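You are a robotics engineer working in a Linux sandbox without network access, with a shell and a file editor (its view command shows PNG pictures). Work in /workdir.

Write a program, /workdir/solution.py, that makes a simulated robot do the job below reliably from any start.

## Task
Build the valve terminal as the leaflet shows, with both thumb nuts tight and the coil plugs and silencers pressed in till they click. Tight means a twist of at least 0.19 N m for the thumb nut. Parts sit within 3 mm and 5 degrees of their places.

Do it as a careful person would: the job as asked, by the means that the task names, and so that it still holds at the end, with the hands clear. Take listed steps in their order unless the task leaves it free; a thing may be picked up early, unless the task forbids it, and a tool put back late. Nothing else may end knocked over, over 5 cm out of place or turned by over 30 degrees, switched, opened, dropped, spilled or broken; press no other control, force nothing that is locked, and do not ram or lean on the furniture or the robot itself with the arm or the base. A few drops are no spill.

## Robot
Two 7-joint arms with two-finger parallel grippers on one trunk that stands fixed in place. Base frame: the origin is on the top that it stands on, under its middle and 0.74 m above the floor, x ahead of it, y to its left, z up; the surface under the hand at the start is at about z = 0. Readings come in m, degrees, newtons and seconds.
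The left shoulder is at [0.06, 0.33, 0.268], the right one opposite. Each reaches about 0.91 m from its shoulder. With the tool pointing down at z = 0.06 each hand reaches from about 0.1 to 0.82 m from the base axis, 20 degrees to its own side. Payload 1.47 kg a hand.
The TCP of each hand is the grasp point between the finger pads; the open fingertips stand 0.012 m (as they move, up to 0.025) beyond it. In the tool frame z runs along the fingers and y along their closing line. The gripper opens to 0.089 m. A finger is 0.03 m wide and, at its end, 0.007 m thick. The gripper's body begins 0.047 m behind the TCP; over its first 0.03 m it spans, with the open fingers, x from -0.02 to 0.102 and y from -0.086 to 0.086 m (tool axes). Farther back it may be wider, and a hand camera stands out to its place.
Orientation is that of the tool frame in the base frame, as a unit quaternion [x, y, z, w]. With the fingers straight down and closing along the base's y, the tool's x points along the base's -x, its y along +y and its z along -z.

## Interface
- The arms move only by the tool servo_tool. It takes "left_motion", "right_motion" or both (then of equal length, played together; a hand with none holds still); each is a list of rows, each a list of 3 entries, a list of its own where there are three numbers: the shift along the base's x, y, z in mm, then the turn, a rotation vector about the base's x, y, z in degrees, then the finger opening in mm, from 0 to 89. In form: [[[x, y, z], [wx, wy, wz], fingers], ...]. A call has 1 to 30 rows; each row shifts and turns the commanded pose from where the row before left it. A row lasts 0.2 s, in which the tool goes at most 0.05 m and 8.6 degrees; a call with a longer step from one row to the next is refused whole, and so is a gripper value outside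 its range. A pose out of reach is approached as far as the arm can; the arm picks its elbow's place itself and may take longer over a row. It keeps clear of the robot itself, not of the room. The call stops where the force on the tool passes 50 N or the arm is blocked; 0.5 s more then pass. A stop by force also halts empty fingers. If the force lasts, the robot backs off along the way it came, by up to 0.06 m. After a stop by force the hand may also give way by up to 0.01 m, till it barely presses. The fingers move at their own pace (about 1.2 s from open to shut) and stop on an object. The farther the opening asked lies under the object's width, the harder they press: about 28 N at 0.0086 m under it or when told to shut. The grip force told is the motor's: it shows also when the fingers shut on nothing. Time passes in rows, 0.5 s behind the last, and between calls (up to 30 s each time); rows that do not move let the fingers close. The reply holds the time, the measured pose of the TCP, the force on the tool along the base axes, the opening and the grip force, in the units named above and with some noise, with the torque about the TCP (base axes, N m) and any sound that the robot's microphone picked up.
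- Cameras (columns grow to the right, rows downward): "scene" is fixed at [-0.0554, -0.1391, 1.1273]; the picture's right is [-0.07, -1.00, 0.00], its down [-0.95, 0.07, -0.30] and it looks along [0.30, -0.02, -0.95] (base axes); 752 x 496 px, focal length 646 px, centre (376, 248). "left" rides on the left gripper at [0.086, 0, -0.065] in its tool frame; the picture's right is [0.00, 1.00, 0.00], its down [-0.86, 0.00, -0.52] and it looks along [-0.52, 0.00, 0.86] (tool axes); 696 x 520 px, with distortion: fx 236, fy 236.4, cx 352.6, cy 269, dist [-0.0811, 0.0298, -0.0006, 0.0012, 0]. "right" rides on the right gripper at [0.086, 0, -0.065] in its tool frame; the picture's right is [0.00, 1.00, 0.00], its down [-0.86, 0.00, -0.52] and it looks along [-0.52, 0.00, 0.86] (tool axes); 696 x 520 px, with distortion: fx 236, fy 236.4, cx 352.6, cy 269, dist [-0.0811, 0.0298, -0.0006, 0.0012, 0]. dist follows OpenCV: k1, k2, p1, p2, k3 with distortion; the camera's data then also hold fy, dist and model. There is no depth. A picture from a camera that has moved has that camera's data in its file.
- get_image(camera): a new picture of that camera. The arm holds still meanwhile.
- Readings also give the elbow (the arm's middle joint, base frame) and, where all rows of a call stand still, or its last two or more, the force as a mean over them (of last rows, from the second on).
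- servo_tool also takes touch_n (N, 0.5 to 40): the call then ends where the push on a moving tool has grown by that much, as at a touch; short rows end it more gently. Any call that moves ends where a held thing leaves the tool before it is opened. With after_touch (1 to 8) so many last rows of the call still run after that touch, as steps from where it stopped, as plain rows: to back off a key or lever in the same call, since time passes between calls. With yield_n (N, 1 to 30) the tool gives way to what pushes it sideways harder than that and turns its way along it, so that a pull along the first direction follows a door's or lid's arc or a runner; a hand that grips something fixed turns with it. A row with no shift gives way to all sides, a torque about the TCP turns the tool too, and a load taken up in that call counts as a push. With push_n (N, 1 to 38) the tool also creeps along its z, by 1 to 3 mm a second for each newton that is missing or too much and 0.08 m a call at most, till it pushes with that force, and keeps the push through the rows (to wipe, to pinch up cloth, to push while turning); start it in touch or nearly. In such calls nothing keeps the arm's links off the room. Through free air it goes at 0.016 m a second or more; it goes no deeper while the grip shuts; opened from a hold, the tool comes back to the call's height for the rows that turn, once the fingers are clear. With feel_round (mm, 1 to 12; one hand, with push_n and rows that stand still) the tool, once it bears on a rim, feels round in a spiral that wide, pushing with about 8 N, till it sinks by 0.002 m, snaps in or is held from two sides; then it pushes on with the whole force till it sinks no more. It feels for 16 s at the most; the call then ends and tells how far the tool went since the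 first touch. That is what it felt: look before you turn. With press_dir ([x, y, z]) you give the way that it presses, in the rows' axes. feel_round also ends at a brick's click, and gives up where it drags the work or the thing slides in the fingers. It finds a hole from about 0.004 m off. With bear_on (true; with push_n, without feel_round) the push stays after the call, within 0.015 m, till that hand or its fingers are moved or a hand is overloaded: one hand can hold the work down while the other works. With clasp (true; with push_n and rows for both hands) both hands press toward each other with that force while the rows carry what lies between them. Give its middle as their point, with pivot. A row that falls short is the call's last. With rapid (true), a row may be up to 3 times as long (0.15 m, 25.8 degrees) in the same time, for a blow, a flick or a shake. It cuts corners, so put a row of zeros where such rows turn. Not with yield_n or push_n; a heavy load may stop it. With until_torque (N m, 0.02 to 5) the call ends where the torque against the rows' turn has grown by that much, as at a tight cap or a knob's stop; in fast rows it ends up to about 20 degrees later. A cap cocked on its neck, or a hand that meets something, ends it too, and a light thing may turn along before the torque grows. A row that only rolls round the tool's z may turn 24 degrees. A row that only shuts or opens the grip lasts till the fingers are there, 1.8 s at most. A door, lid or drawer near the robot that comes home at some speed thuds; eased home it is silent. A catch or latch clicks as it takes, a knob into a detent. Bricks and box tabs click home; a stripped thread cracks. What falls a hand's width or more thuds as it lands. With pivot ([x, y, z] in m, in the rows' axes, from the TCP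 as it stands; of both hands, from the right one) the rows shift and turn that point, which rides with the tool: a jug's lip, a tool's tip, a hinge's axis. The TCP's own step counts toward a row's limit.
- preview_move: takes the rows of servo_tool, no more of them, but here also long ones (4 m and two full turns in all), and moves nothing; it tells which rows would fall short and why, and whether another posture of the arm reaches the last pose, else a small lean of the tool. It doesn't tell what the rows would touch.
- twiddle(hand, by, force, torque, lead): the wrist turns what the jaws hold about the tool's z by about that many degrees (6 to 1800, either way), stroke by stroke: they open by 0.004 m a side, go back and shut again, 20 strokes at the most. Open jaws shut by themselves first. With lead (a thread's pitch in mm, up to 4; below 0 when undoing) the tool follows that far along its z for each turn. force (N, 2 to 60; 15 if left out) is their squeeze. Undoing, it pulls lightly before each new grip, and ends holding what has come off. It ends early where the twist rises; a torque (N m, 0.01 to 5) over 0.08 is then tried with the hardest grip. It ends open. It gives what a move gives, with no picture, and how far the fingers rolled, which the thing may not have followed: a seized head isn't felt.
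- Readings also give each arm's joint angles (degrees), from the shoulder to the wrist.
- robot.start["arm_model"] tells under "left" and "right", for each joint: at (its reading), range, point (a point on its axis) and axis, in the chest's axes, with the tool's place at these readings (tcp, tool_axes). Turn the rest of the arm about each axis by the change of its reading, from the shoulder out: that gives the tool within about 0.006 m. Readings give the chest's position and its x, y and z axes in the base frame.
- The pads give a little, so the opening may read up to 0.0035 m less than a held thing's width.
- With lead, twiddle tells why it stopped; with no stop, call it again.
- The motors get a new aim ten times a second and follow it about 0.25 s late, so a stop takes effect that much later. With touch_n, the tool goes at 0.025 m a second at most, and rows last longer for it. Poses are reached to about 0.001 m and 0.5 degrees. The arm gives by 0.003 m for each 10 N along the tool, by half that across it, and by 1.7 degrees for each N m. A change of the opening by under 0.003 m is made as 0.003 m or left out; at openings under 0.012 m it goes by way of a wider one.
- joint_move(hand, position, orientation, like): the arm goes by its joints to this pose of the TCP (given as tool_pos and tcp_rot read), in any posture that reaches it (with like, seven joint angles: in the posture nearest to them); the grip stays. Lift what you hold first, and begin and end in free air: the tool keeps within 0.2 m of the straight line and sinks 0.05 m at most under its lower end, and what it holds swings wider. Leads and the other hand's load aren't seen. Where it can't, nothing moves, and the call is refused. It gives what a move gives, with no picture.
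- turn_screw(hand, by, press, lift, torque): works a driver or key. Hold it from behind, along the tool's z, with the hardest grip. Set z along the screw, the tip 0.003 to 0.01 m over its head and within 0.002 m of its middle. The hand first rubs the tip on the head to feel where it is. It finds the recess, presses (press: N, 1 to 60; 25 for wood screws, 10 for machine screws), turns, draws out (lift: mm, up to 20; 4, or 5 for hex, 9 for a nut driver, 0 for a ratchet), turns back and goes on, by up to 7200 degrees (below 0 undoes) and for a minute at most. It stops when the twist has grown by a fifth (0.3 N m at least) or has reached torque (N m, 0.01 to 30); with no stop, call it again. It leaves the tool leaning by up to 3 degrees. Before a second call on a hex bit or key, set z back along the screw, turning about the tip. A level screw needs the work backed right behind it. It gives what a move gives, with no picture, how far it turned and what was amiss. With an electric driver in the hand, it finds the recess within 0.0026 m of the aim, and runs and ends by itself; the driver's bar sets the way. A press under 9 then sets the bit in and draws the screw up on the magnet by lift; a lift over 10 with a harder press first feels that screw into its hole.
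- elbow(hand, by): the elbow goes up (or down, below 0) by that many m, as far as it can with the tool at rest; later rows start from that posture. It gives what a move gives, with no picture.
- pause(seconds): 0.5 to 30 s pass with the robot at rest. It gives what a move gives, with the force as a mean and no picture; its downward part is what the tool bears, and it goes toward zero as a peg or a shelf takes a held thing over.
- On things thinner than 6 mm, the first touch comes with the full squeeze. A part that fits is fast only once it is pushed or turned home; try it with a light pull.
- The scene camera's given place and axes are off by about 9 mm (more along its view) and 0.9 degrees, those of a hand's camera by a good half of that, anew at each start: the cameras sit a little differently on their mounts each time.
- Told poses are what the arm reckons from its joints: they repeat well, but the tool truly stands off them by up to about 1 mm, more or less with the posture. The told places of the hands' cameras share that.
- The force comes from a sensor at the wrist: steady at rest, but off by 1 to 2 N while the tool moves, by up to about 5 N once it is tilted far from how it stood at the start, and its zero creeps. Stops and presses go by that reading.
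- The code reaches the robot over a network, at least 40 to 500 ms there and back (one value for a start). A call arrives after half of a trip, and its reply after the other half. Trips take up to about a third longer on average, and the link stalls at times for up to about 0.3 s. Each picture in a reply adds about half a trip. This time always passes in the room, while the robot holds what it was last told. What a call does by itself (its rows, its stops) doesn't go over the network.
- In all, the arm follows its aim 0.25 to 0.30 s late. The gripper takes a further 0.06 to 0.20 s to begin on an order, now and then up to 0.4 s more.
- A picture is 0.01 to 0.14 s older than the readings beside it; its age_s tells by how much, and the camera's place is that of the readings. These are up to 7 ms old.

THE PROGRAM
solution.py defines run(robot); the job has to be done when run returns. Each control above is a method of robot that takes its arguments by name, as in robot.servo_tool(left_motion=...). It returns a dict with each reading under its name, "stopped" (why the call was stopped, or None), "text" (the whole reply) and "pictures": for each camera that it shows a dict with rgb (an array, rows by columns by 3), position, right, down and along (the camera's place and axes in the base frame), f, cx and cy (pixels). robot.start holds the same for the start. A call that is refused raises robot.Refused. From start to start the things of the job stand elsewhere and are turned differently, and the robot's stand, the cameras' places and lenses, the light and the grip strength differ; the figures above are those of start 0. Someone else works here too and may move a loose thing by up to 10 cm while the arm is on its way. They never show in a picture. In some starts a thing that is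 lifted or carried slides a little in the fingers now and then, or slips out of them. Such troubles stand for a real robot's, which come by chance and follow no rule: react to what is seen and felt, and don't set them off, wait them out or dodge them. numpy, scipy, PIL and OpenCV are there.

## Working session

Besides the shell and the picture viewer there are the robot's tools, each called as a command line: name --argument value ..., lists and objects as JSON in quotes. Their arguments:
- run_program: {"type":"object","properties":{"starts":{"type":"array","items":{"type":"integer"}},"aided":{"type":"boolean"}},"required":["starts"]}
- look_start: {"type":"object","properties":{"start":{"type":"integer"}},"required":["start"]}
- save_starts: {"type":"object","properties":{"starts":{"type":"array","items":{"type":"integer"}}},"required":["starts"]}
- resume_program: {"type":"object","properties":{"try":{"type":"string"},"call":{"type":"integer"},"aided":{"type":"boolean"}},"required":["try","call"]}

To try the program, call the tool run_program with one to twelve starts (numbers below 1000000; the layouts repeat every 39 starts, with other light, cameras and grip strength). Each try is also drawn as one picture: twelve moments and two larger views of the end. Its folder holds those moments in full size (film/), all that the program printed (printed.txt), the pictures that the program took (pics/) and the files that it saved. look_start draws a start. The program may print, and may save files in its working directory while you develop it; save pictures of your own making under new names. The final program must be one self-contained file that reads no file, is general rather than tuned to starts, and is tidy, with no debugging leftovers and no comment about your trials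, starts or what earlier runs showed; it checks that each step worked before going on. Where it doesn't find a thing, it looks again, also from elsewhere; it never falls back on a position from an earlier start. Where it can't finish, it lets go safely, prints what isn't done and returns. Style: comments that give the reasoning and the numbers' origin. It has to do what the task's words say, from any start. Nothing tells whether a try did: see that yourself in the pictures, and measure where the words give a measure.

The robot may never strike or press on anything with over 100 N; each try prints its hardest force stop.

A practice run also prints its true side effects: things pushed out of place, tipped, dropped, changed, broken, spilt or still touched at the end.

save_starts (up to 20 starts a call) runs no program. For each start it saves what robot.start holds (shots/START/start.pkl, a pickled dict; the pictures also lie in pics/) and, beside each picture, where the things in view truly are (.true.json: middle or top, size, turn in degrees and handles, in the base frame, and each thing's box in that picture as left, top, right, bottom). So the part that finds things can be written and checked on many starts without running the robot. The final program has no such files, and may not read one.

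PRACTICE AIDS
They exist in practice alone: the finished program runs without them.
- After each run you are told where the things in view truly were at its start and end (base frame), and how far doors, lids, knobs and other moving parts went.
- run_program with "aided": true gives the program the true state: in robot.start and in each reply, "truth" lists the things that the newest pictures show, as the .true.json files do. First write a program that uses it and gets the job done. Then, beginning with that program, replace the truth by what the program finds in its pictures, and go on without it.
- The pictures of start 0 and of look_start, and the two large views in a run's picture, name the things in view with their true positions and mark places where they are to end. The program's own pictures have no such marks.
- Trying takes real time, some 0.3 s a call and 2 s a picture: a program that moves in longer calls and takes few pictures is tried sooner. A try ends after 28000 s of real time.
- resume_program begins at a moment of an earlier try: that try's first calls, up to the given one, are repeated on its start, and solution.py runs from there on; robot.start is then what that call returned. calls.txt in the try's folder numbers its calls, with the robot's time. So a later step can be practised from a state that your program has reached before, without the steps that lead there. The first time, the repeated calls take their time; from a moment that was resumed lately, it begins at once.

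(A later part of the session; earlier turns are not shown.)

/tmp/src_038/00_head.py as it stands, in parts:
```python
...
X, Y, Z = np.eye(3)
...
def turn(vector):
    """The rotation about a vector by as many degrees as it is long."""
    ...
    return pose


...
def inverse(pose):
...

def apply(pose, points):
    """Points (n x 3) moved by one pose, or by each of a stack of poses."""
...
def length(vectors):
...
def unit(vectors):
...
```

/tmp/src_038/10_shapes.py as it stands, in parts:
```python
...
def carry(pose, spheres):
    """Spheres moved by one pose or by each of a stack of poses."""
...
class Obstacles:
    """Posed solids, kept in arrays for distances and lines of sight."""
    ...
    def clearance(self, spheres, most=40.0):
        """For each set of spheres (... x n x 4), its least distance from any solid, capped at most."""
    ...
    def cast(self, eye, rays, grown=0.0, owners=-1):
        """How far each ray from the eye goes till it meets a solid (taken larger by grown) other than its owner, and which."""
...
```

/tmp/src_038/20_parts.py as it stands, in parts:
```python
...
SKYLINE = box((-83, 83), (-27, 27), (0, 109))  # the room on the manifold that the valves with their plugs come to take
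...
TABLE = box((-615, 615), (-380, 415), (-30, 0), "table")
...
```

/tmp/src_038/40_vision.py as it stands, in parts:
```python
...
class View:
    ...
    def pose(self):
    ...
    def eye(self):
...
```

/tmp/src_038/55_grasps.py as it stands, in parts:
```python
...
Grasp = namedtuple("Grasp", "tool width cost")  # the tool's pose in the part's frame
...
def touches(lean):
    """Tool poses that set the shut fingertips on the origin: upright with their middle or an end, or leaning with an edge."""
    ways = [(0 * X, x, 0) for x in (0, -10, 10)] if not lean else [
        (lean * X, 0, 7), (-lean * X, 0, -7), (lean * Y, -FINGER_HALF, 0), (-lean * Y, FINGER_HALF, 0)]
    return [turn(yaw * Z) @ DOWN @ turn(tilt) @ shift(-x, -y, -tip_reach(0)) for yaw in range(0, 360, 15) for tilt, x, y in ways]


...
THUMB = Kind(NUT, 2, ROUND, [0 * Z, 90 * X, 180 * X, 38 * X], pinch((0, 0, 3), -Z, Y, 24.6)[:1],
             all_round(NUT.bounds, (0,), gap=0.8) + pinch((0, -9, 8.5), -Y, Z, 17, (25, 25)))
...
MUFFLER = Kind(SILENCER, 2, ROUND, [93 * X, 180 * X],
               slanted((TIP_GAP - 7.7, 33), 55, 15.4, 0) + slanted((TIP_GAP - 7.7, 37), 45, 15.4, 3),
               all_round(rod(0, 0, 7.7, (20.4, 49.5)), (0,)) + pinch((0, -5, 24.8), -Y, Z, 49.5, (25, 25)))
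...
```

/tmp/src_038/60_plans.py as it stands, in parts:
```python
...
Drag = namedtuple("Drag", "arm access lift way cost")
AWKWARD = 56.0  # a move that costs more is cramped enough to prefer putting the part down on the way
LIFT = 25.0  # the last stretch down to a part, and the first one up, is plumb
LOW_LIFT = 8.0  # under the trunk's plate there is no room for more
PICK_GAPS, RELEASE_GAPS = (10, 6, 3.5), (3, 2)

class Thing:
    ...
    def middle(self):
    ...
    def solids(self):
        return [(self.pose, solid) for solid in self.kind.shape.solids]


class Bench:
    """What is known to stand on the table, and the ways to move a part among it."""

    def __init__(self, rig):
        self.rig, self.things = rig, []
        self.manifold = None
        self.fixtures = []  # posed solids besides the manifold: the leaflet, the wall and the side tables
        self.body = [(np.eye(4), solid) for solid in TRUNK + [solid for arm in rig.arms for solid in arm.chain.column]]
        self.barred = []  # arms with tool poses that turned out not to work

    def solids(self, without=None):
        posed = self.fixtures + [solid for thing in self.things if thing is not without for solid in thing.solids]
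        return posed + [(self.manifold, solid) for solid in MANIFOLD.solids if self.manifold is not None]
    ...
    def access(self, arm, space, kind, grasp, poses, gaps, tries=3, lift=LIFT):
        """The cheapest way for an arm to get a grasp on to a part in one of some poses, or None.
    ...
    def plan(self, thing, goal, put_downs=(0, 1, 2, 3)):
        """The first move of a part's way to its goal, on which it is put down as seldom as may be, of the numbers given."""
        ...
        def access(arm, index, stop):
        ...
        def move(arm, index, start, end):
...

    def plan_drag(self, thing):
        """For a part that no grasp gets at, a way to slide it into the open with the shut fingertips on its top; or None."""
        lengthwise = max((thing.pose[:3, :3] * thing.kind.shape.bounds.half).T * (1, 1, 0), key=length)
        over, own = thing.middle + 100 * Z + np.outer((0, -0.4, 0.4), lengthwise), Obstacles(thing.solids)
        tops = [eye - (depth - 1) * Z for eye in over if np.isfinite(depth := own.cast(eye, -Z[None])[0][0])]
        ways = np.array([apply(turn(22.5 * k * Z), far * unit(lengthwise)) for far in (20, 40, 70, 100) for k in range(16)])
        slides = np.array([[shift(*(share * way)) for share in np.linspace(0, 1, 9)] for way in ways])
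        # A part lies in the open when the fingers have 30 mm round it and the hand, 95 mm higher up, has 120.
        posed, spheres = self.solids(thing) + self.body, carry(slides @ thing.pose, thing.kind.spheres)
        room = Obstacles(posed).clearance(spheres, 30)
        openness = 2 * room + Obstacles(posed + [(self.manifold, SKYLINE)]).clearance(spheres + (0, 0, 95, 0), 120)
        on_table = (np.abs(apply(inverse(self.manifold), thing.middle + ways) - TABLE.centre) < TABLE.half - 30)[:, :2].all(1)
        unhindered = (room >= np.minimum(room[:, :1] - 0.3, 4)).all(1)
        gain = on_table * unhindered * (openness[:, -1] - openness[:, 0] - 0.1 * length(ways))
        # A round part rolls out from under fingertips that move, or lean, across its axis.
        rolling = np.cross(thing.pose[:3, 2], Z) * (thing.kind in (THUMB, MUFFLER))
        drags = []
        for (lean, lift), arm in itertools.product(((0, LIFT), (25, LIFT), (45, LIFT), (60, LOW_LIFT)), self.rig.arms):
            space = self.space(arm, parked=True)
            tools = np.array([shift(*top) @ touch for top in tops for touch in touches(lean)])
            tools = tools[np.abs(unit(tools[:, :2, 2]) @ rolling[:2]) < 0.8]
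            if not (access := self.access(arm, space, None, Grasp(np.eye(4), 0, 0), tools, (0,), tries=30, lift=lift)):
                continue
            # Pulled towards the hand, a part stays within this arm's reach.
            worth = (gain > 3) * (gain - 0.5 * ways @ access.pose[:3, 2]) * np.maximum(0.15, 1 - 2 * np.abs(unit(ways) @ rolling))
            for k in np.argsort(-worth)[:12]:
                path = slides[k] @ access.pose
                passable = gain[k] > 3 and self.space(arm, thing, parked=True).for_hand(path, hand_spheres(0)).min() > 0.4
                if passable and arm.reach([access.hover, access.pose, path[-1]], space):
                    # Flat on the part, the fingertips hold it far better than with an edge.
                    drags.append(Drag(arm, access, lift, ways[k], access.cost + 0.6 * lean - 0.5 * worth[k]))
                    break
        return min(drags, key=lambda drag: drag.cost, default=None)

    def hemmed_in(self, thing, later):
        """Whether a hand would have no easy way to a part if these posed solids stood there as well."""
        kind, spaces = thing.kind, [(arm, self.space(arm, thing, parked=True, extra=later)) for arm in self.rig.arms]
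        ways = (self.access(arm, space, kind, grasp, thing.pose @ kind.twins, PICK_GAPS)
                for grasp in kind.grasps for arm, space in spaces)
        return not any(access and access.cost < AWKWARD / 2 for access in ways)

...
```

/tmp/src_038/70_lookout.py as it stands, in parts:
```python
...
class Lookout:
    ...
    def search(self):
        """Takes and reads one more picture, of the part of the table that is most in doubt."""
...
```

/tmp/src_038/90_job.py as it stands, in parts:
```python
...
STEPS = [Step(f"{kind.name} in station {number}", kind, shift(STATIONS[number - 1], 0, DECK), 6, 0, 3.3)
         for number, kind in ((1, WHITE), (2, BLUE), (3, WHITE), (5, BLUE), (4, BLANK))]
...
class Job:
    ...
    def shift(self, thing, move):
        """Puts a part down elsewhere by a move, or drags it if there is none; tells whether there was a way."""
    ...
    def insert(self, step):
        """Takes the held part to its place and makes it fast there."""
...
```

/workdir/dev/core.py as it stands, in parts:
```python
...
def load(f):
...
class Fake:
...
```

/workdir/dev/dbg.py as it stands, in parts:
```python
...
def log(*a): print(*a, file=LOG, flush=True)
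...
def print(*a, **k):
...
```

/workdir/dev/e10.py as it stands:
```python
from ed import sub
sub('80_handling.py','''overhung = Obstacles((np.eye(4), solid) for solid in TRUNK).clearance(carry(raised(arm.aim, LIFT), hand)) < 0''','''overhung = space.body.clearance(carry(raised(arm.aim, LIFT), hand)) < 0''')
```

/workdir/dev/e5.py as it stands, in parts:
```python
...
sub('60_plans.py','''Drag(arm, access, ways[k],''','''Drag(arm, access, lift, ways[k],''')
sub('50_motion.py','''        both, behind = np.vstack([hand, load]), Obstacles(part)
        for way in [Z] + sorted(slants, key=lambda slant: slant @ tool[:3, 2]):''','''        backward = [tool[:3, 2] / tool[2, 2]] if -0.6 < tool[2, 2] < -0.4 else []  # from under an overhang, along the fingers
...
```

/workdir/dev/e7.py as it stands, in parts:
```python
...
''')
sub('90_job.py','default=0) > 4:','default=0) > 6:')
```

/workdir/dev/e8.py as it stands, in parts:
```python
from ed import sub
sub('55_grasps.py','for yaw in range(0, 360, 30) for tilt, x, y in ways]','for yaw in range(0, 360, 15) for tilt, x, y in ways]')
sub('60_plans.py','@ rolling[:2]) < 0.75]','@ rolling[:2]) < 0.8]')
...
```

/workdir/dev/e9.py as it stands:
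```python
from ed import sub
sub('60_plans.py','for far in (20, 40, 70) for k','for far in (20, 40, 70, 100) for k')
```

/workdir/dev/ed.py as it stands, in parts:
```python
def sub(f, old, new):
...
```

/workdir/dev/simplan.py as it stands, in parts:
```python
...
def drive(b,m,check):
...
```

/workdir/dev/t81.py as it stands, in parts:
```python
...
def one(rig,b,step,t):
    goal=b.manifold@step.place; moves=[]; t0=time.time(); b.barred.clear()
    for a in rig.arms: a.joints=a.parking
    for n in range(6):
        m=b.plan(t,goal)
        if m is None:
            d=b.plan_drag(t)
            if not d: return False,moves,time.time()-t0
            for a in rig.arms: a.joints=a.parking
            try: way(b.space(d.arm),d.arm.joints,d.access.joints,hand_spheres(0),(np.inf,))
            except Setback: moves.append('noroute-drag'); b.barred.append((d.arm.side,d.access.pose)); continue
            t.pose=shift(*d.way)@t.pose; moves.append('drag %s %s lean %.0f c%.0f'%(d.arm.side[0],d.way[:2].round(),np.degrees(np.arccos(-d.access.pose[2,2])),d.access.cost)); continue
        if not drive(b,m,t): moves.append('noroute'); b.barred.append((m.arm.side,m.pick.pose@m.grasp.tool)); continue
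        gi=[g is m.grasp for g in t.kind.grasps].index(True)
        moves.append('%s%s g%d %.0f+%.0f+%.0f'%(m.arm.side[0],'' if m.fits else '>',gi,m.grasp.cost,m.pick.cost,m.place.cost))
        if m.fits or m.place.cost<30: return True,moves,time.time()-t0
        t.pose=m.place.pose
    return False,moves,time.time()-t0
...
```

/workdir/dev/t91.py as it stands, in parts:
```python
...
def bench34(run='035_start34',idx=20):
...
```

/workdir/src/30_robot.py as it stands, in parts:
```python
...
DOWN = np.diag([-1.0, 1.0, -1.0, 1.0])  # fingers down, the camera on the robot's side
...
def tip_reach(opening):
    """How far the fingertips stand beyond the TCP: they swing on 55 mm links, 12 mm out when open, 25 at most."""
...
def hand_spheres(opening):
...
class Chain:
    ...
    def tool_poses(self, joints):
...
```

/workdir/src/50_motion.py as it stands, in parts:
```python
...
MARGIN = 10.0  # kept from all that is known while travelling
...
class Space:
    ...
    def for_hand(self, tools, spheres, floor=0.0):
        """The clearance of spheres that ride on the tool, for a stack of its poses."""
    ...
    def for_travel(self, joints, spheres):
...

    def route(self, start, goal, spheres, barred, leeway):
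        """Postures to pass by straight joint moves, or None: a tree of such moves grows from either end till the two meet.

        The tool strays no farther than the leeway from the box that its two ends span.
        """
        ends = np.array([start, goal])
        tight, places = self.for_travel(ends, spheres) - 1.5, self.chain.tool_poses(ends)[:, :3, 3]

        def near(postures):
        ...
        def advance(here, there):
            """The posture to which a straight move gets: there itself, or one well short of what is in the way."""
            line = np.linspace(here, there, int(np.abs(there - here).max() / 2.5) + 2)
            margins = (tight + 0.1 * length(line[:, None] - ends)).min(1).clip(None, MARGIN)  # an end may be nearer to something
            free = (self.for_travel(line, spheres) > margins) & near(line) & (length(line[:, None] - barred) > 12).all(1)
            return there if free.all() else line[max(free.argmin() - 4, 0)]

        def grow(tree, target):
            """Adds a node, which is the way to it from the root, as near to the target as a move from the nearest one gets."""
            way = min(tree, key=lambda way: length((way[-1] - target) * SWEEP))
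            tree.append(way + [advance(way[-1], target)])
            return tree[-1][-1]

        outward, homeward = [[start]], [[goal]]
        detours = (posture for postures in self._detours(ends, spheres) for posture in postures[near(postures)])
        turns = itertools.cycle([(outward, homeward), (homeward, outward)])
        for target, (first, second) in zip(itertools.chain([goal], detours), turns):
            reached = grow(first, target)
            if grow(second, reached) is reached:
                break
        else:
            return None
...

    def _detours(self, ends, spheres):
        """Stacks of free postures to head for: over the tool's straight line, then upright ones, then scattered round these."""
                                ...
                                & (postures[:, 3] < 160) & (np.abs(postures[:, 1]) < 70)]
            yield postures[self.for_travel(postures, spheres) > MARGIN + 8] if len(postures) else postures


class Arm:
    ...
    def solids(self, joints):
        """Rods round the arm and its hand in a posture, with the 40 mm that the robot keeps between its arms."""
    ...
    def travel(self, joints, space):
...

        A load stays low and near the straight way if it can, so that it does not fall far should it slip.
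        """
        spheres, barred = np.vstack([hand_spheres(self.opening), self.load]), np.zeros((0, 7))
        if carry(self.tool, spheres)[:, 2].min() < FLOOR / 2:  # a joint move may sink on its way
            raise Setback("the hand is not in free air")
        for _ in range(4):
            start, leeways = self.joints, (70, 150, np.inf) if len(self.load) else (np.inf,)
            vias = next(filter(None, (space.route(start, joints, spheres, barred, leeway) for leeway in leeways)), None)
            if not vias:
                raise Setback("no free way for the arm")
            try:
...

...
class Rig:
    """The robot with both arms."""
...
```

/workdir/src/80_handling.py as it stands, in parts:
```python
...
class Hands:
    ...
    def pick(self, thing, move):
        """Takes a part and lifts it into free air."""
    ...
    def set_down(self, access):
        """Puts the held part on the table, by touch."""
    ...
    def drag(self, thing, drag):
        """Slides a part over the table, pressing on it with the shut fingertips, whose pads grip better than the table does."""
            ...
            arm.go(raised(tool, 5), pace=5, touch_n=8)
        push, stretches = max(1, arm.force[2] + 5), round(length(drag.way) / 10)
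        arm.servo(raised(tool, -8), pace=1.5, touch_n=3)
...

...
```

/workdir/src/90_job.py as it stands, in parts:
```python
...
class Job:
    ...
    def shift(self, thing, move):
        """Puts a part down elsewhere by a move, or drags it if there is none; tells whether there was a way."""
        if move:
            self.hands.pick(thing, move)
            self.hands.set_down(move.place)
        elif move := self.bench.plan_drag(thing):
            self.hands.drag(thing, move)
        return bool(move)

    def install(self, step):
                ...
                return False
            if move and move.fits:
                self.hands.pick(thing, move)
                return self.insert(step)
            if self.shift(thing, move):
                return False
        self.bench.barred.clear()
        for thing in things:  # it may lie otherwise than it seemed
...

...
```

```bash
cd /workdir/dev; export OMP_NUM_THREADS=1; cat > e1.py <<'EOF'
from ed import sub
s=open('/workdir/src/60_plans.py').read()
i=s.index('    def plan_drag('); j=s.index('    def hemmed_in(')
s=s[:i]+'''    def plan_drag(self, thing):
        """For a part that no grasp gets at, a way to slide it into the open with the shut fingertips on its top; or None."""
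        lengthwise = unit(max((thing.pose[:3, :3] * thing.kind.shape.bounds.half).T * (1, 1, 0), key=length))
        ways = np.array([apply(turn(22.5 * k * Z), far * lengthwise) for far in (20, 40, 70, 100) for k in range(16)])
        slides = np.array([[shift(*(share * way)) for share in np.linspace(0, 1, 9)] for way in ways])
        # A part lies in the open when the fingers have 30 mm round it and the hand, 95 mm higher up, has 120.
        posed, spheres = self.solids(thing) + self.body, carry(slides @ thing.pose, thing.kind.spheres)
        room = Obstacles(posed).clearance(spheres, 30)
        openness = 2 * room + Obstacles(posed + [(self.manifold, SKYLINE)]).clearance(spheres + (0, 0, 95, 0), 120)
        on_table = (np.abs(apply(inverse(self.manifold), thing.middle + ways) - TABLE.centre) < TABLE.half - 30)[:, :2].all(1)
        unhindered = (room >= np.minimum(room[:, :1] - 0.3, 4)).all(1)
        gain = on_table * unhindered * (openness[:, -1] - openness[:, 0] - 0.1 * length(ways))
        promise = np.ones(len(ways))
        for place, way in self.dragged:  # a way that has left the part where it was promises little
            promise *= 1 - 0.9 * (length(place - thing.middle) < 6) * (unit(ways) @ unit(way) > 0.7)
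        # A round part rolls out from under fingertips that lean across its axis.
        rolling, foot = np.cross(thing.pose[:3, 2], Z) * (thing.kind in (THUMB, MUFFLER)), thing.foot
        spaces = {arm: (self.space(arm, parked=True), self.space(arm, thing, parked=True)) for arm in self.rig.arms}
        drags = []
        for top, (lean, lift), arm in itertools.product(thing.tops(lengthwise), LEANS, spaces):
            tools = shift(*top) @ touches(lean)
            tools = tools[np.abs(unit(tools[:, :2, 2]) @ rolling[:2]) < 0.8]
            space, without = spaces[arm]
            if not (access := self.access(arm, space, None, Grasp(np.eye(4), 0, 0), tools, (0,), tries=15, lift=lift)):
                continue
            # The part tips or rolls, and slides little, unless its foot reaches ahead of the fingertips by half its height.
            steady = np.interp(((foot - top) @ unit(ways).T).max(0) / top[2], (0.25, 0.55), (0.15, 1))
            # Pulled towards the hand, it stays within this arm's reach.
            worth = (gain > 3) * (gain - 0.5 * ways @ access.pose[:3, 2]) * steady * promise
            for k in np.argsort(-worth)[:12]:
                path = slides[k] @ access.pose
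                passable = gain[k] > 3 and without.for_hand(path, hand_spheres(0)).min() > 0.4
                if passable and arm.reach([access.hover, access.pose, path[-1]], space):
                    # Flat on the part, the fingertips hold it far better than with an edge.
                    drags.append(Drag(arm, access, lift, ways[k], access.cost + 0.6 * lean - 0.5 * worth[k]))
                    break
        return min(drags, key=lambda drag: drag.cost, default=None)

'''+s[j:]
open('/workdir/src/60_plans.py','w').write(s)
sub('60_plans.py','''LIFT = 25.0  #''','''CRAMPED = 62.0  # a pick that costs more lies at the very end of what the robot allows
LIFT = 25.0  #''')
sub('60_plans.py','''PICK_GAPS, RELEASE_GAPS''','''LEANS = ((0, LIFT), (25, LIFT), (45, LIFT), (60, LOW_LIFT))  # of the fingers in a drag, each with its lift
PICK_GAPS, RELEASE_GAPS''')
sub('60_plans.py','''        return [(self.pose, solid) for solid in self.kind.shape.solids]

''','''        return [(self.pose, solid) for solid in self.kind.shape.solids]

    @property
    def foot(self):
        """The points on which the part rests."""
        points = apply(self.pose, self.kind.shape.edge_points)
        return points[points[:, 2] < points[:, 2].min() + 1]

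    def tops(self, along):
        """Places to press on: over the middle of the foot, and a fifth of its length from there either way along it."""
        reach = (self.foot - self.middle) @ along
        eyes = self.middle + 100 * Z + np.outer(np.interp((0.5, 0.3, 0.7), (0, 1), (reach.min(), reach.max())), along)
        return [eye - (depth - 1) * Z for eye in eyes if np.isfinite(depth := Obstacles(self.solids).cast(eye, -Z[None])[0][0])]

''')
sub('60_plans.py','''that turned out not to work
''','''that turned out not to work
        self.dragged = []  # the places from which a part has been dragged, each with the way
''')
sub('55_grasps.py','''    return [turn(yaw * Z) @ DOWN @ turn(tilt) @ shift(-x, -y, -tip_reach(0)) for yaw in range(0, 360, 15) for tilt, x, y in ways]''',
'''    tools = [DOWN @ turn(tilt) @ shift(-x, -y, -tip_reach(0)) for tilt, x, y in ways]
    return np.array([turn(yaw * Z) @ tool for yaw in range(0, 360, 15) for tool in tools])''')
sub('80_handling.py','''        push, stretches =''','''        self.bench.dragged.append((thing.middle, drag.way))
        push, stretches =''')
sub('90_job.py','''        """Puts a part down elsewhere by a move, or drags it if there is none; tells whether there was a way."""
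        if move:
            self.hands.pick(thing, move)
            self.hands.set_down(move.place)
        elif move := self.bench.plan_drag(thing):
            self.hands.drag(thing, move)
        return bool(move)
''','''        """Takes a part, and puts it down elsewhere unless the move fits it; tells whether there was a way.

        With no move, or only a cramped one, the part is dragged instead.
        """
        cost = move.pick.cost if move else np.inf
        if cost > CRAMPED and (drag := self.bench.plan_drag(thing)) and drag.access.cost < cost:
            self.hands.drag(thing, drag)
            return True
        if move:
            self.hands.pick(thing, move)
            if not move.fits:
                self.hands.set_down(move.place)
        return bool(move)
''')
sub('90_job.py','''            if move and move.fits:
                self.hands.pick(thing, move)
                return self.insert(step)
            if self.shift(thing, move):
                return False
''','''            if self.shift(thing, move):
                return bool(self.hands.hold) and self.insert(step)
''')
sub('50_motion.py','''def route(self, start, goal, spheres, barred, leeway):''','''def route(self, start, goal, spheres, barred, leeway, margin=MARGIN):''')
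sub('50_motion.py','''.min(1).clip(None, MARGIN)''','''.min(1).clip(None, margin)''')
sub('50_motion.py','''self._detours(ends, spheres) for''','''self._detours(ends, spheres, margin) for''')
sub('50_motion.py','''def _detours(self, ends, spheres):''','''def _detours(self, ends, spheres, margin):''')
sub('50_motion.py','''self.for_travel(postures, spheres) > MARGIN + 8]''','''self.for_travel(postures, spheres) > margin + 8]''')
sub('50_motion.py','''        A load stays low and near the straight way if it can, so that it does not fall far should it slip.
''','''        A load stays low and near the straight way if it can, so that it does not fall far should it slip.
        To get out of a cramped place to its parking, an arm may pass closer than usual.
''')
sub('50_motion.py','''        for _ in range(4):
            start, leeways = self.joints, (70, 150, np.inf) if len(self.load) else (np.inf,)
            vias = next(filter(None, (space.route(start, joints, spheres, barred, leeway) for leeway in leeways)), None)
''','''        limits = [(70, MARGIN), (150, MARGIN)] * bool(len(self.load)) + [(np.inf, MARGIN)] + [(np.inf, 2)] * (joints is self.parking)
        for _ in range(4):
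            start = self.joints
            vias = next(filter(None, (space.route(start, joints, spheres, barred, *limit) for limit in limits)), None)
''')
EOF
python e1.py; cat > t103.py <<'EOF'
from t91 import *
rig,b=bench34('038_start415',-1); a=rig.arms[1]; ch=a.chain
sp=b.space(a); S=hand_spheres(0)
for q in pickle.load(open('/tmp/Q.pkl','rb'))[:10]:
    out=[]
    for m in (10,2):
        t0=time.time(); r=sp.route(q,a.parking,S,np.zeros((0,7)),np.inf,m); out.append((r and len(r),round(time.time()-t0,1)))
        if r: break
    print(q.round(),ch.tool_poses(q[None])[0][:3,3].round(),out,flush=True)
EOF
python t103.py; cat > t105.py <<'EOF'
from t91 import *
def go(b,rig,t,step,futile=0):
  goal=b.manifold@step.place
  for n in range(7):
    for a in rig.arms: a.joints=a.parking
    t0=time.time(); m=b.plan(t,goal); cost=m.pick.cost if m else np.inf
    if cost>CRAMPED and (d:=b.plan_drag(t)) and d.access.cost<cost:
        T=d.access.pose; tip=apply(T,(0,0,25)); 
        print('drag',d.arm.side,t.middle.round(),d.way.round(),'z',T[:3,2].round(2),'X' if abs(T[2,1])>0.2 else 'Y','tip in part',apply(inverse(t.pose),tip).round(),'way in part',(d.way@t.pose[:3,:3]).round(),d.access.joints.round(),'cost %.0f %.0f (pick %.0f)'%(d.access.cost,d.cost,cost),'%.0fs'%(time.time()-t0))
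        b.dragged.append((t.middle,d.way))
        if n>=futile: t.pose=shift(*d.way)@t.pose
        continue
    if not m: print('none'); break
    print('move',m.arm.side,t.middle.round(),m.fits,'z',(m.pick.pose@m.grasp.tool)[:3,2].round(2),m.pick.joints.round(),m.place.joints.round(),'%.0f+%.0f+%.0f'%(m.grasp.cost,m.pick.cost,m.place.cost),'%.0fs'%(time.time()-t0))
    if not drive(b,m,t): print('  noroute'); b.barred.append((m.arm.side,m.pick.pose@m.grasp.tool)); continue
    if m.fits or m.place.cost<30: print('OK'); break
    t.pose=m.place.pose
if __name__=='__main__':
  for fut in 0,3:
    rig,b=bench34('038_start415',140); t=min(b.things,key=lambda t:length(t.middle[:2]-(124,-248))); print(t.kind.name,t.middle); go(b,rig,t,STEPS[-1],fut)
  rig,b=bench34('038_start424',125); t=min(b.things,key=lambda t:length(t.middle[:2]-(-94,-3))); print(t.kind.name,t.middle); go(b,rig,t,STEPS[-1])
EOF
python t105.py
```

```text
[-130.   39. -122.  166.  -12.   85.  135.] [ 168. -233.  164.] [(None, 4.7), (5, 1.0)]
[-141.   45. -147.  165.  -16.   93.  141.] [ 194. -298.  194.] [(None, 4.1), (None, 5.5)]
[ -97.   48. -152.  166.    4.   66.  147.] [  43. -120.  149.] [(4, 2.0)]
[-122.   50. -113.  168.   -4.   80.   78.] [ 145. -201.  156.] [(2, 0.8)]
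[-134.    2.  -96.  156.  -18.   82.  104.] [  55. -201.   92.] [(2, 0.8)]
[-162.   24. -134.  169.  -29.   76.   87.] [ 237. -327.  128.] [(None, 4.4), (None, 5.6)]
[ -71.   21. -133.  161.  -21.   85.  158.] [  23. -176.  147.] [(2, 1.3)]
[-150.   43. -117.  163.   17.   57.  129.] [ 145. -114.   99.] [(None, 5.9), (None, 5.3)]
[ -99.   46. -122.  168.    6.   74.  126.] [  58. -185.  117.] [(2, 0.9)]
[-147.   54. -137.  170.   48.   60.  112.] [125. -88. 119.] [(None, 3.7), (None, 6.1)]
silencer [ 124.   -247.75    8.48]
move right [ 124. -248.    8.] False z [-0.81  0.22 -0.54] [  80.  -14.  -76.  155.    8.   81. -159.] [ -17.    6.   52.  146.   26.   80. -160.] 19+53+15 5s
OK
silencer [ 124.   -247.75    8.48]
move right [ 124. -248.    8.] False z [-0.81  0.22 -0.54] [  80.  -14.  -76.  155.    8.   81. -159.] [ -17.    6.   52.  146.   26.   80. -160.] 19+53+15 5s
OK
silencer [-93.73  -3.27   8.48]
drag left [-94.  -3.   8.] [-79.  62.   0.] z [ 0.43 -0.75 -0.5 ] Y tip in part [ 6. 21. 43.] way in part [-92.  -2. -38.] [-141.    5.  -57.  153.  -64.   65.  152.] cost 49 34 (pick inf) 4s
move left [-172.   59.    8.] False z [-0.18 -0.64 -0.74] [ 146.  -20.  -15.  166. -107.   22.  -55.] [138.  -4.  10. 147. -21.  75. -20.] 20+26+2 3s
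OK
```

```bash
cd /workdir/dev; export OMP_NUM_THREADS=1; cat > t106.py <<'EOF'
from core import *
import re
for f in sorted(glob.glob('/workdir/runs/0[23]*_start*/log.txt')):
    L=open(f).read().split('\n'); rig=None
    for i,l in enumerate(L):
        if l.startswith('DRAG silencer'):
            blk=list(itertools.takewhile(lambda x:not x.startswith(('AGAIN','SAY','DONE')),L[i+1:i+60]))
            pu=[x for x in blk if 'push_n' in x]
            if not pu: continue
            rig=rig or Rig(Fake(load('/workdir/runs/038_start415/start.pkl')))
            q=np.array([float(v) for v in re.search(r' q \[([^\]]*)\]',pu[0]).group(1).split()]); a=rig.arms[' r ' in pu[0][:24]]
            T=a.chain.tool_poses(q[None])[0]; pos=[np.array([float(v) for v in re.search(r'\} \[([^\]]*)\]',x).group(1).split()]) for x in pu]
            T[:3,3]=pos[0]
            ob=[x for x in blk if 'obs' in x][0]; c=np.array([float(v) for v in re.search(r'\[([^\]]*)\]',l).group(1).split()])
            ms=[[float(v) for v in m] for m in re.findall(r'\+silen\((-?\d+),(-?\d+),\d+\|(-?\d+)',ob)]
            ms=[m for m in ms if length(np.array(m[:2])-c[:2])<6]
            if not ms: continue
            h=np.radians(ms[0][2]); ax=np.array([np.sin(h),-np.cos(h),0]); ac=np.cross(Z,ax)
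            corners=apply(T,[(x,y,25) for x in (-15,15) for y in (-7,7)]); low=corners[corners[:,2]<corners[:,2].min()+2]
            way=np.array([float(v) for v in re.search(r'way \[([^\]]*)\]',l).group(1).split()])
            print(f.split('/')[3],c[:2],'lean %.0f'%np.degrees(np.arccos(-T[2,2])),'X' if abs(T[2,1])>0.2 else 'Y','z along',((low-c)@ax+24.8).round(),'across',((low-c)@ac).round(),'h',low[:,2].min().round(1),'way al/ac',round(way@ax),round(way@ac),'hand %.0f'%length(pos[-1]-pos[0]),'dz',np.round([p[2]-pos[0][2] for p in pos[1:4]],1))
EOF
python t106.py
```

```text
024_start12 [243. 138.] lean 44 X z along [0. 1.] across [-82. -52.] h -2.1 way al/ac -14 -69 hand 322 dz [ 0.1 17. ]
024_start18 [ 357. -188.] lean 44 X z along [44. 41.] across [-56. -26.] h 10.7 way al/ac 6 -39 hand 268 dz [3.5 0.4]
024_start18 [ 303. -106.] lean 45 X z along [46. 20.] across [  1. -14.] h 14.3 way al/ac 19 -7 hand 164 dz [-3.1  1.2]
024_start4 [240.  -1.] lean 25 X z along [ 15. -15.] across [ -9. -12.] h 12.3 way al/ac -16 -13 hand 351 dz [-1.7  0.8  0.8]
024_start4 [ 185. -178.] lean 45 X z along [-26. -56.] across [-33. -36.] h 13.6 way al/ac -59 -38 hand 93 dz [2.5 2.5 4.7]
028_start93 [ 349. -171.] lean 1 Y z along [41. 27. 39. 25.] across [  7.   8. -22. -21.] h 14.3 way al/ac 25 -65 hand 33 dz [ 0.4 -0.3 -4.6]
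032_start26 [ 478. -176.] lean 0 Y z along [ 19.  23. -10.  -6.] across [-8.  6.  0. 14.] h 15.7 way al/ac -38 59 hand 32 dz [ 0.5 -1.7 -7. ]
035_start64 [ 122. -247.] lean 45 X z along [24.  4.] across [-10.  12.] h 14.5 way al/ac -25 -65 hand 21 dz [-0.3 -4.5]
035_start64 [ 125. -239.] lean 45 X z along [27.  4.] across [-9. 10.] h 14.4 way al/ac -19 -67 hand 21 dz [-0.2 -3.9]
035_start64 [ 127. -232.] lean 45 X z along [26.  2.] across [-9. 10.] h 14.4 way al/ac 12 -69 hand 22 dz [-0.3 -4.4]
037_start151 [-93.  -3.] lean 60 Y z along [21. 31.] across [ 5. -4.] h 15.2 way al/ac -65 -26 hand 70 dz [0.1 0.1 0. ]
037_start151 [-102.   65.] lean 44 X z along [24. 47.] across [12. -7.] h 6.0 way al/ac -69 -5 hand 12 dz [-7.1]
038_start394 [240.   0.] lean 25 Y z along [ 9. 19.] across [ 5. -5.] h 16.2 way al/ac 70 -3 hand 48 dz [0.2 0.2 0.2]
038_start394 [233. -45.] lean 1 Y z along [ 1.  1. 31. 31.] across [ 9. -5.  8. -6.] h 16.0 way al/ac 20 0 hand 10 dz [-0.4  0. ]
038_start415 [ 124. -248.] lean 45 X z along [25.  4.] across [-10.  12.] h 15.0 way al/ac -100 2 hand 20 dz [-1.2 -5.9]
038_start415 [ 121. -251.] lean 45 X z along [23.  3.] across [-11.  12.] h 14.9 way al/ac -100 -3 hand 21 dz [-0.8 -6.5]
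038_start415 [ 120. -251.] lean 45 X z along [26.  4.] across [-9. 11.] h 15.0 way al/ac -100 2 hand 20 dz [-0.2 -4. ]
038_start415 [ 119. -252.] lean 46 X z along [26.  2.] across [-8. 11.] h 15.0 way al/ac -100 0 hand 32 dz [ -0.3  -3.7 -12.1]
038_start415 [ 116. -250.] lean 45 X z along [24.  2.] across [-9. 11.] h 14.7 way al/ac -100 5 hand 20 dz [-0.5 -5.8]
038_start424 [-94.  -3.] lean 60 Y z along [20. 30.] across [ 7. -3.] h 15.6 way al/ac -100 1 hand 100 dz [0. 0. 0.]
038_start424 [-67.  93.] lean 1 Y z along [23. 10. 12. -1.] across [  2.   8. -26. -20.] h 16.0 way al/ac -70 0 hand 22 dz [-2.5 -9.3]
038_start424 [-68.  91.] lean 1 Y z along [25. 12. 12. -1.] across [  1.   7. -26. -20.] h 15.8 way al/ac -70 1 hand 21 dz [-2.6 -8.8]
038_start424 [-69.  89.] lean 0 Y z along [24. 11. 11. -2.] across [  2.   8. -25. -19.] h 16.1 way al/ac -70 0 hand 21 dz [-1.  -6.5]
```

```bash
cd /workdir/dev; export OMP_NUM_THREADS=1; python - <<'EOF'
from ed import sub
sub('60_plans.py','''(0.25, 0.55), (0.15, 1))''','''(0.35, 0.6), (0.15, 1))''')
EOF
cat > t107.py <<'EOF'
from t105 import *
g=Bench.plan_drag.__globals__; D=g['Drag']
def Dr(*a):
    d=D(*a); T=d.access.pose; print('   opt',d.arm.side,d.way.round(),'z',T[:3,2].round(2),'X' if abs(T[2,1])>0.2 else 'Y',apply(inverse(t.pose),apply(T,(0,0,25))).round(),d.access.joints.round(),'%.0f %.0f'%(d.access.cost,d.cost)); return d
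g['Drag']=Dr
rig,b=bench34('038_start424',125); t=min(b.things,key=lambda t:length(t.middle[:2]-(-94,-3))); print(t.kind.name,t.middle); t0=time.time(); b.plan_drag(t); print(time.time()-t0)
rig,b=bench34('038_start415',140); t=min(b.things,key=lambda t:length(t.middle[:2]-(124,-248))); print(t.kind.name,t.middle);t0=time.time(); b.plan_drag(t); print(time.time()-t0)
EOF
python t107.py; grep -n "^DRAG" ../runs/038_start424/log.txt ../runs/037_start151/log.txt; grep -n "out of reach" ../runs/038_start415/log.txt ../runs/035_start64/log.txt | cut -c1-420
```

```text
silencer [-93.73  -3.27   8.48]
   opt left [-49.  87.   0.] z [ 0.43 -0.75 -0.5 ] Y [ 6. 22. 36.] [-142.    3.  -55.  153.  -64.   66.  153.] 47 38
   opt left [-99. -12.   0.] z [ 0.43 -0.75 -0.5 ] Y [ 6. 22. 28.] [-143.    2.  -53.  154.  -63.   68.  153.] 47 41
   opt left [-79.  62.   0.] z [ 0.43 -0.75 -0.5 ] Y [ 6. 21. 43.] [-141.    5.  -57.  153.  -64.   65.  152.] 49 34
3.97993540763855
silencer [ 124.   -247.75    8.48]
   opt left [99. 13.  0.] z [-0.61 -0.35 -0.71] X [ 4. 13. 34.] [ 66.  26.   2. 112.  59.  54. -35.] 16 -13
   opt right [99. 13.  0.] z [-0.61 -0.35 -0.71] X [ 4. 13. 34.] [ 39. -10.   0. 156.   7.  79. -84.] 25 -4
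   opt left [99. 13.  0.] z [-0.87  0.   -0.5 ] X [ 1. 15. 34.] [ 60.  57.  -0.  66.  49.  96. -43.] 16 -9
   opt right [99. 13.  0.] z [-0.75 -0.43 -0.5 ] X [ 3. 15. 33.] [ 31.   2.   7. 151.   7.  86. -86.] 16 -7
   opt right [99. 13.  0.] z [-0.37 -0.21 -0.91] X [ 5. 11. 28.] [ 37. -38.   5. 171.   8.  72. -84.] 63 29
   opt left [99. 13.  0.] z [-0.68 -0.18 -0.71] X [ 3. 14. 28.] [ 63.  37.   0.  91.  47.  72. -35.] 16 -13
   opt right [99. 13.  0.] z [-0.61 -0.35 -0.71] X [ 4. 13. 27.] [ 36. -14.   2. 161.   6.  78. -86.] 27 -1
   opt left [99. 13.  0.] z [-0.87  0.   -0.5 ] X [ 1. 15. 27.] [ 59.  58.   0.  63.  48.  97. -42.] 18 -7
   opt right [99. 13.  0.] z [-0.75 -0.43 -0.5 ] X [ 3. 15. 26.] [ 36.   3.   0. 150.   6.  87. -87.] 18 -5
   opt left [99. 13.  0.] z [-0.61 -0.35 -0.71] X [ 4. 13. 41.] [ 65.  24.   1. 114.  59.  54. -35.] 18 -10
   opt right [99. 13.  0.] z [-0.61 -0.35 -0.71] X [ 4. 13. 41.] [ 41. -11.  -0. 157.   8.  79. -84.] 28 -0
   opt left [99. 13.  0.] z [-0.84 -0.22 -0.5 ] X [ 2. 14. 41.] [ 62.  44.  -4.  89.  60.  82. -45.] 18 -6
   opt right [99. 13.  0.] z [-0.75 -0.43 -0.5 ] X [ 3. 14. 40.] [ 36.   2.   3. 152.   8.  86. -86.] 18 -5
12.514136552810669
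../runs/038_start424/log.txt:830:DRAG coil plug [97. 44.  9.] right way [22. 98.  0.] tool z [-0.37 -0.21 -0.91] cost 23
../runs/038_start424/log.txt:1049:DRAG silencer [-94.  -3.   8.] left way [27. 96.  0.] tool z [ 0.43 -0.75 -0.5 ] cost 47
../runs/038_start424/log.txt:1091:DRAG silencer [-67.  93.   8.] left way [26. 65.  0.] tool z [ 0.  0. -1.] cost 46
../runs/038_start424/log.txt:1121:DRAG silencer [-68.  91.   8.] left way [24. 66.  0.] tool z [ 0.  0. -1.] cost 47
../runs/038_start424/log.txt:1153:DRAG silencer [-69.  89.   8.] left way [23. 66.  0.] tool z [ 0.  0. -1.] cost 48
../runs/038_start424/log.txt:1185:DRAG silencer [-69.  88.   8.] left way [24. 66.  0.] tool z [ 0.  0. -1.] cost 49
../runs/038_start424/log.txt:1242:DRAG silencer [-76.  88.   8.] left way [27. 96.  0.] tool z [ 0.35 -0.61 -0.71] cost 50
../runs/037_start151/log.txt:149:DRAG silencer [-93.  -3.   8.] left way [-7. 70.  0.] tool z [ 0.43 -0.75 -0.5 ] cost 47
../runs/037_start151/log.txt:216:DRAG silencer [-102.   65.    8.] left way [19. 67.  0.] tool z [ 0.35 -0.61 -0.71] cost 42
../runs/038_start415/log.txt:179:  #130 254s servo l {'touch_n': 8} [155.9 265.   99.9] F [-0.1  0.  -0.5] w 41.4 T [ 0.07 -0.02 -0.04] q [ 158  -44  -89  155  -40  105 -157] dR   {'left hand out of reach, approached as far as the arm can': "row 3 (row 3: the arm would meet the robot's body; short by 0.021 m and 0.0 degrees)"} 
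../runs/038_start415/log.txt:180:SAY fitting the white valve in station 3: the hand did not get through (out of reach)
../runs/038_start415/log.txt:1105:  #807 1749s servo r {'touch_n': 8} [ 141.3 -250.1   68.6] F [ 0.6 -0.7  1.2] w 34.6 T [ 0.04 -0.1  -0.03] q [  92  -26  -93  161   -4   73 -150] dR   {'right hand out of reach, approached as far as the arm can': "row 3 (row 3: the arm would meet the robot's body; short by 0.019 m and 0.0 degrees)"} 
../runs/038_start415/log.txt:1106:SAY fitting the left silencer: the hand did not get through (out of reach)
../runs/038_start415/log.txt:1347:  #980 2084s servo r {'touch_n': 8} [ 107.1 -231.3   64.1] F [1.2 0.3 1.1] w 34.6 T [ 0.1   0.18 -0.11] q [-150   61  -75  160   29   81  122] dR   {'right hand out of reach, approached as far as the arm can': "row 4 (row 4: the arm would meet the robot's body; short by 0.016 m and 0.0 degrees)"} 
../runs/038_start415/log.txt:1348:SAY fitting the right silencer: the hand did not get through (out of reach)
../runs/035_start64/log.txt:176:  #127 222s servo l {'touch_n': 8} [154.6 264.8 101.6] F [ 0.  -0.2 -0.4] w 41.1 T [0.05 0.01 0.01] q [ -2 -26  83 160   0  80 149] dR   {'left hand out of reach, approached as far as the arm can': "row 3 (row 3: the arm would meet the robot's body; short by 0.021 m and 0.0 degrees)"} 
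../runs/035_start64/log.txt:177:SAY fitting the white valve in station 3: the hand did not get through (out of reach)
../runs/035_start64/log.txt:983:  #718 1558s servo r {'touch_n': 8} [ 140.8 -248.8   67.5] F [ 0.3  0.9 -0.5] w 34.3 T [-0.07  0.12  0.14] q [  94  -26  -94  161   -4   72 -150] dR   {'right hand out of reach, approached as far as the arm can': "row 3 (row 3: the arm would meet the robot's body; short by 0.019 m and 0.0 degrees)"} 
../runs/035_start64/log.txt:984:SAY fitting the left silencer: the hand did not get through (out of reach)
../runs/035_start64/log.txt:1121:  #820 1738s servo r {'touch_n': 8} [ 133.3 -240.6   62.1] F [ 0.4  0.8 -0.4] w 35.2 T [-0.08  0.1   0.09] q [ 10 -20   2 172  22  68  14] dR   {'right hand out of reach, approached as far as the arm can': "row 3 (row 3: the arm would meet the robot's body; short by 0.007 m and 0.0 degrees)"} 
../runs/035_start64/log.txt:1122:  #821 1739s servo r {'touch_n': 8} [ 133.5 -240.7   62.2] F [ 0.3  0.8 -0.4] w 35.2 T [-0.09  0.1   0.1 ] q [ 10 -20   2 172  22  68  14] dR   {'right hand out of reach, approached as far as the arm can': "row 1 (row 1: the arm would meet the robot's body; short by 0.004 m and 0.0 degrees)"} 
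../runs/035_start64/log.txt:1123:SAY fitting the right silencer: the hand did not get through (out of reach)
../runs/035_start64/log.txt:1183:  #862 1820s servo r {'touch_n': 8} [ 134.3 -233.8   60.6] F [ 0.2  0.6 -0.4] w 35.2 T [-0.06  0.08  0.07] q [  17  -20   -6  173   22   66 -163] dR   {'right hand out of reach, approached as far as the arm can': "row 3 (row 3: the arm would meet the robot's body; short by 0.005 m and 0.0 degrees)"} 
../runs/035_start64/log.txt:1184:  #863 1821s servo r {'touch_n': 8} [ 134.3 -233.9   59.5] F [ 0.   0.6 -0.4] w 35.2 T [-0.07  0.07  0.07] q [  17  -20   -6  173   22   66 -163] dR   {'right hand out of reach, approached as far as the arm can': "row 1 (row 1: the arm would meet the robot's body; short by 0.004 m and 0.0 degrees)"} 
../runs/035_start64/log.txt:1185:SAY fitting the right silencer: the hand did not get through (out of reach)
```

```bash
cd /workdir/dev; export OMP_NUM_THREADS=1; python - <<'EOF'
from ed import sub
sub('60_plans.py','''            # The part tips or rolls, and slides little, unless its foot reaches ahead of the fingertips by half its height.
            steady = np.interp(((foot - top) @ unit(ways).T).max(0) / top[2], (0.35, 0.6), (0.15, 1))
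''','''            # The part tips or rolls, and slides little, unless its foot reaches ahead of the fingertips by half its height.
            ahead = (((foot - top) @ bearings.T).max(0) / np.maximum(bearings @ bearings.T, 0.01)).min(1)
            steady = np.interp(ahead / top[2], (0.35, 0.6), (0.15, 1))
''')
sub('60_plans.py','''        promise = np.ones(len(ways))
''','''        bearings, promise = unit(ways), np.ones(len(ways))
''')
sub('60_plans.py','''(unit(ways) @ unit(way) > 0.7)''','''(bearings @ unit(way) > 0.7)''')
EOF
python t107.py; python t105.py
```

```text
silencer [-93.73  -3.27   8.48]
   opt left [-12.  99.   0.] z [ 0.43 -0.75 -0.5 ] Y [ 6. 22. 36.] [-142.    3.  -55.  153.  -64.   66.  153.] 47 49
   opt left [27. 96.  0.] z [ 0.43 -0.75 -0.5 ] Y [ 6. 22. 28.] [-143.    2.  -53.  154.  -63.   68.  153.] 47 52
   opt left [-12.  99.   0.] z [ 0.43 -0.75 -0.5 ] Y [ 6. 21. 43.] [-141.    5.  -57.  153.  -64.   65.  152.] 49 47
3.2127130031585693
silencer [ 124.   -247.75    8.48]
   opt left [99. 13.  0.] z [-0.61 -0.35 -0.71] X [ 4. 13. 34.] [ 66.  26.   2. 112.  59.  54. -35.] 16 -5
   opt right [99. 13.  0.] z [-0.61 -0.35 -0.71] X [ 4. 13. 34.] [ 39. -10.   0. 156.   7.  79. -84.] 25 4
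   opt left [99. 13.  0.] z [-0.87  0.   -0.5 ] X [ 1. 15. 34.] [ 60.  57.  -0.  66.  49.  96. -43.] 16 0
   opt right [99. 13.  0.] z [-0.75 -0.43 -0.5 ] X [ 3. 15. 33.] [ 31.   2.   7. 151.   7.  86. -86.] 16 1
   opt right [ 97. -26.   0.] z [-0.37 -0.21 -0.91] X [ 5. 11. 28.] [ 37. -38.   5. 171.   8.  72. -84.] 63 42
   opt left [ 97. -26.   0.] z [-0.68 -0.18 -0.71] X [ 3. 14. 28.] [ 63.  37.   0.  91.  47.  72. -35.] 16 -0
   opt right [ 97. -26.   0.] z [-0.61 -0.35 -0.71] X [ 4. 13. 27.] [ 36. -14.   2. 161.   6.  78. -86.] 27 13
   opt left [ 68. -18.   0.] z [-0.87  0.   -0.5 ] X [ 1. 15. 27.] [ 59.  58.   0.  63.  48.  97. -42.] 18 20
   opt right [ 97. -26.   0.] z [-0.75 -0.43 -0.5 ] X [ 3. 15. 26.] [ 36.   3.   0. 150.   6.  87. -87.] 18 10
   opt left [99. 13.  0.] z [-0.61 -0.35 -0.71] X [ 4. 13. 41.] [ 65.  24.   1. 114.  59.  54. -35.] 18 -8
   opt right [99. 13.  0.] z [-0.61 -0.35 -0.71] X [ 4. 13. 41.] [ 41. -11.  -0. 157.   8.  79. -84.] 28 2
   opt left [99. 13.  0.] z [-0.84 -0.22 -0.5 ] X [ 2. 14. 41.] [ 62.  44.  -4.  89.  60.  82. -45.] 18 -4
   opt right [99. 13.  0.] z [-0.75 -0.43 -0.5 ] X [ 3. 14. 40.] [ 36.   2.   3. 152.   8.  86. -86.] 18 -3
13.585766077041626
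silencer [ 124.   -247.75    8.48]
move right [ 124. -248.    8.] False z [-0.81  0.22 -0.54] [  80.  -14.  -76.  155.    8.   81. -159.] [ -17.    6.   52.  146.   26.   80. -160.] 19+53+15 7s
OK
silencer [ 124.   -247.75    8.48]
move right [ 124. -248.    8.] False z [-0.81  0.22 -0.54] [  80.  -14.  -76.  155.    8.   81. -159.] [ -17.    6.   52.  146.   26.   80. -160.] 19+53+15 5s
OK
silencer [-93.73  -3.27   8.48]
drag left [-94.  -3.   8.] [-12.  99.   0.] z [ 0.43 -0.75 -0.5 ] Y tip in part [ 6. 21. 43.] way in part [-38.  -5. -92.] [-141.    5.  -57.  153.  -64.   65.  152.] cost 49 47 (pick inf) 6s
move left [-106.   96.    8.] False z [-0.12 -0.44 -0.89] [ 156.  -48.  -40.  178.  -74.   36. -106.] [142. -14.  -0. 153. -18.  64. -27.] 19+57+6 4s
OK
```

```bash
cd /workdir/dev; export OMP_NUM_THREADS=1; python - <<'EOF'
from ed import sub
sub('60_plans.py','''(0.35, 0.6), (0.15, 1))''','''(0.35, 1), (0.15, 1))''')
sub('60_plans.py','''unless its foot reaches ahead of the fingertips by half its height.''','''unless its foot reaches well ahead of the fingertips for its height.''')
sub('../dev/t81.py','''        if m is None:
            d=b.plan_drag(t)
            if not d: return False,moves,time.time()-t0
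''','''        cost=m.pick.cost if m else np.inf; d=cost>CRAMPED and b.plan_drag(t)
        if not m and not d: return False,moves,time.time()-t0
        if d and d.access.cost<cost:
''')
EOF
python t107.py | awk '{print}' | sort -k99 | head -0; python t105.py | tail -4; grep -n "plan_drag" simplan.py; (python t81.py "[WHITE,BLANK,THUMB,COIL_PLUG,MUFFLER]" "range(1000,1020)" > /tmp/t81.txt &  python simplan.py - "[25,27,30,34,5,28]" 0 > /tmp/sp.txt; wait); cat /tmp/t81.txt /tmp/sp.txt | cut -c1-330
```

```text
drag left [-67.  93.   8.] [19. 67.  0.] z [ 0.21 -0.37 -0.91] X tip in part [ 5. 11. 35.] way in part [  0.  -4. -70.] [148. -33. -18. 171. -51.  45.  20.] cost 45 23 (pick inf) 11s
move left [-48. 160.   8.] False z [ 0.01  0.05 -1.  ] [ 160.  -56.  -47.  171.  -41.   64. -134.] [130. -35.   2. 170.  -3.  44.  89.] 12+45+35 7s
move left [-90. 132.   8.] True z [ 0.53 -0.53 -0.67] [153. -12.  14. 159. -41.  67. 149.] [ 36.   5.  48. 138. -38.  76. -28.] 3+17+3 1s
OK
63:        d=b.plan_drag(t); early.append((t.kind.name,'drag %s lean %.0f'%(d.way.round(),np.degrees(np.arccos(-d.access.pose[2,2]))) if d else 'none'))
79:                t=things[0]; d=b.plan_drag(t)
1000 L 25 white valve [159. 303.] rho 103 yaw 69 OK ['l> g30 21+23+8'] 2s
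1001 L 6 blanking block [139. 271.] rho 99 yaw -133 OK ['drag l [ 16. -36.] lean 60 c16', 'l> g30 21+37+17'] 15s
1002 L 28 thumb nut [164. 304.] rho 107 yaw 67 OK ['l> g31 20+16+7'] 9s
1003 L 25 coil plug [178. 328.] rho 118 yaw -100 OK ['drag r [ 23. -33.] lean 45 c15', 'drag l [17. 99.] lean 60 c18', 'l> g17 19+10+2'] 34s
1004 L 8 silencer [ 177. -339.] rho 117 yaw 45 OK ['r g0 0+15+2'] 1s
1005 L 27 white valve [173. 323.] rho 113 yaw 122 OK ['l> g75 45+27+2'] 2s
1006 L 28 blanking block [168. 272.] rho 123 yaw 146 OK ['l> g21 20+22+11'] 6s
1007 L 5 thumb nut [ 175. -347.] rho 116 yaw 162 OK ['r> g31 20+19+7'] 7s
1008 L 27 coil plug [174. 279.] rho 125 yaw 8 OK ['l g1 3+33+1'] 2s
1009 L 8 silencer [ 174. -303.] rho 117 yaw 179 OK ['r g0 0+29+2'] 7s
1010 L 8 white valve [ 172. -282.] rho 121 yaw -157 OK ['r> g21 20+30+12'] 3s
1011 L 25 blanking block [132. 263.] rho 99 yaw 143 OK ['l> g47 25+21+8'] 4s
1012 L 8 thumb nut [ 172. -317.] rho 113 yaw -152 OK ['r> g20 20+17+12'] 6s
1013 L 5 coil plug [ 159. -262.] rho 120 yaw -171 OK ['r g0 0+32+1'] 1s
1014 L 28 silencer [163. 339.] rho 104 yaw -127 OK ['l> g15 20+50+14'] 3s
1015 L 28 white valve [150. 284.] rho 101 yaw -110 OK ['l> g23 21+29+2'] 2s
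1016 L 28 blanking block [170. 351.] rho 112 yaw -152 OK ['l> g56 24+16+12'] 4s
1017 L 6 thumb nut [150. 292.] rho 98 yaw -140 OK ['l> g31 20+18+24'] 5s
1018 L 6 coil plug [173. 318.] rho 114 yaw 104 OK ['l g0 0+15+1'] 1s
1019 L 27 silencer [163. 322.] rho 103 yaw 97 OK ['drag l [27. 96.] lean 60 c15', 'l> g1 3+18+4'] 9s
n 20 fail 0 drags 3.0 time 6.1186930418014525 34.11813950538635
30 early [('clamp bar', 'put')] 15s
34 34 coil plug in station 3 rest 0 [97. 44.  9.] [270. -62.   9.] True ['noroute', 'l> 25+75+2', 'r 3+18+11'] 19.1s
34 34 coil plug in station 5 rest 0 [97. 44.  9.] [270. -62.   9.] True ['drag r [23. 97.  0.] lean 0 c41', 'l> 19+3+2', 'l 3+3+11'] 22.7s
5 early [('clamp bar', 'put')] 7s
n 80 fail 0 moves Counter({1: 42, 2: 36, 3: 2}) flipped 0 noroute 1 time 4.4 max 22.7
leeways Counter({70: 116, inf: 1, 150: 1}) height pct [150.53 178.22 191.57 673.38] len [ 326.01  614.15  739.45 1602.5 ] time [0.22 0.64 1.25 3.15]
silencer inf 673 1603 3s [ 73. -18.  -0. 160.   7.  80.   6.] [145. -15.  -3. 158. -26.  74. -22.]
```

```bash
cd /workdir; awk 'length>132 {print FILENAME": "FNR" "length}' src/*.py; python -m pyflakes --version 2>/dev/null; cat build.py
```

```text
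src/50_motion.py: 212 133
import sys,glob
parts=[open(f).read().rstrip('\n') for f in sorted(glob.glob('/workdir/src/*.py'))]+[open(f).read().rstrip('\n') for f in sys.argv[1:]]
open('/workdir/solution.py','w').write('\n\n\n'.join(parts)+'\n')
```

```bash
cd /workdir/dev; python - <<'EOF'
from ed import sub
sub('50_motion.py','''        limits = [(70, MARGIN), (150, MARGIN)] * bool(len(self.load)) + [(np.inf, MARGIN)] + [(np.inf, 2)] * (joints is self.parking)
''','''        limits = [(leeway, MARGIN) for leeway in ((70, 150, np.inf) if len(self.load) else (np.inf,))]
        limits += [(np.inf, 2)] if joints is self.parking else []
''')
EOF
cd ..; python build.py dev/dbg.py; python -c "import solution" ; rm -f log.txt; cp -r src /tmp/src_039
```

```text
(no output)
```

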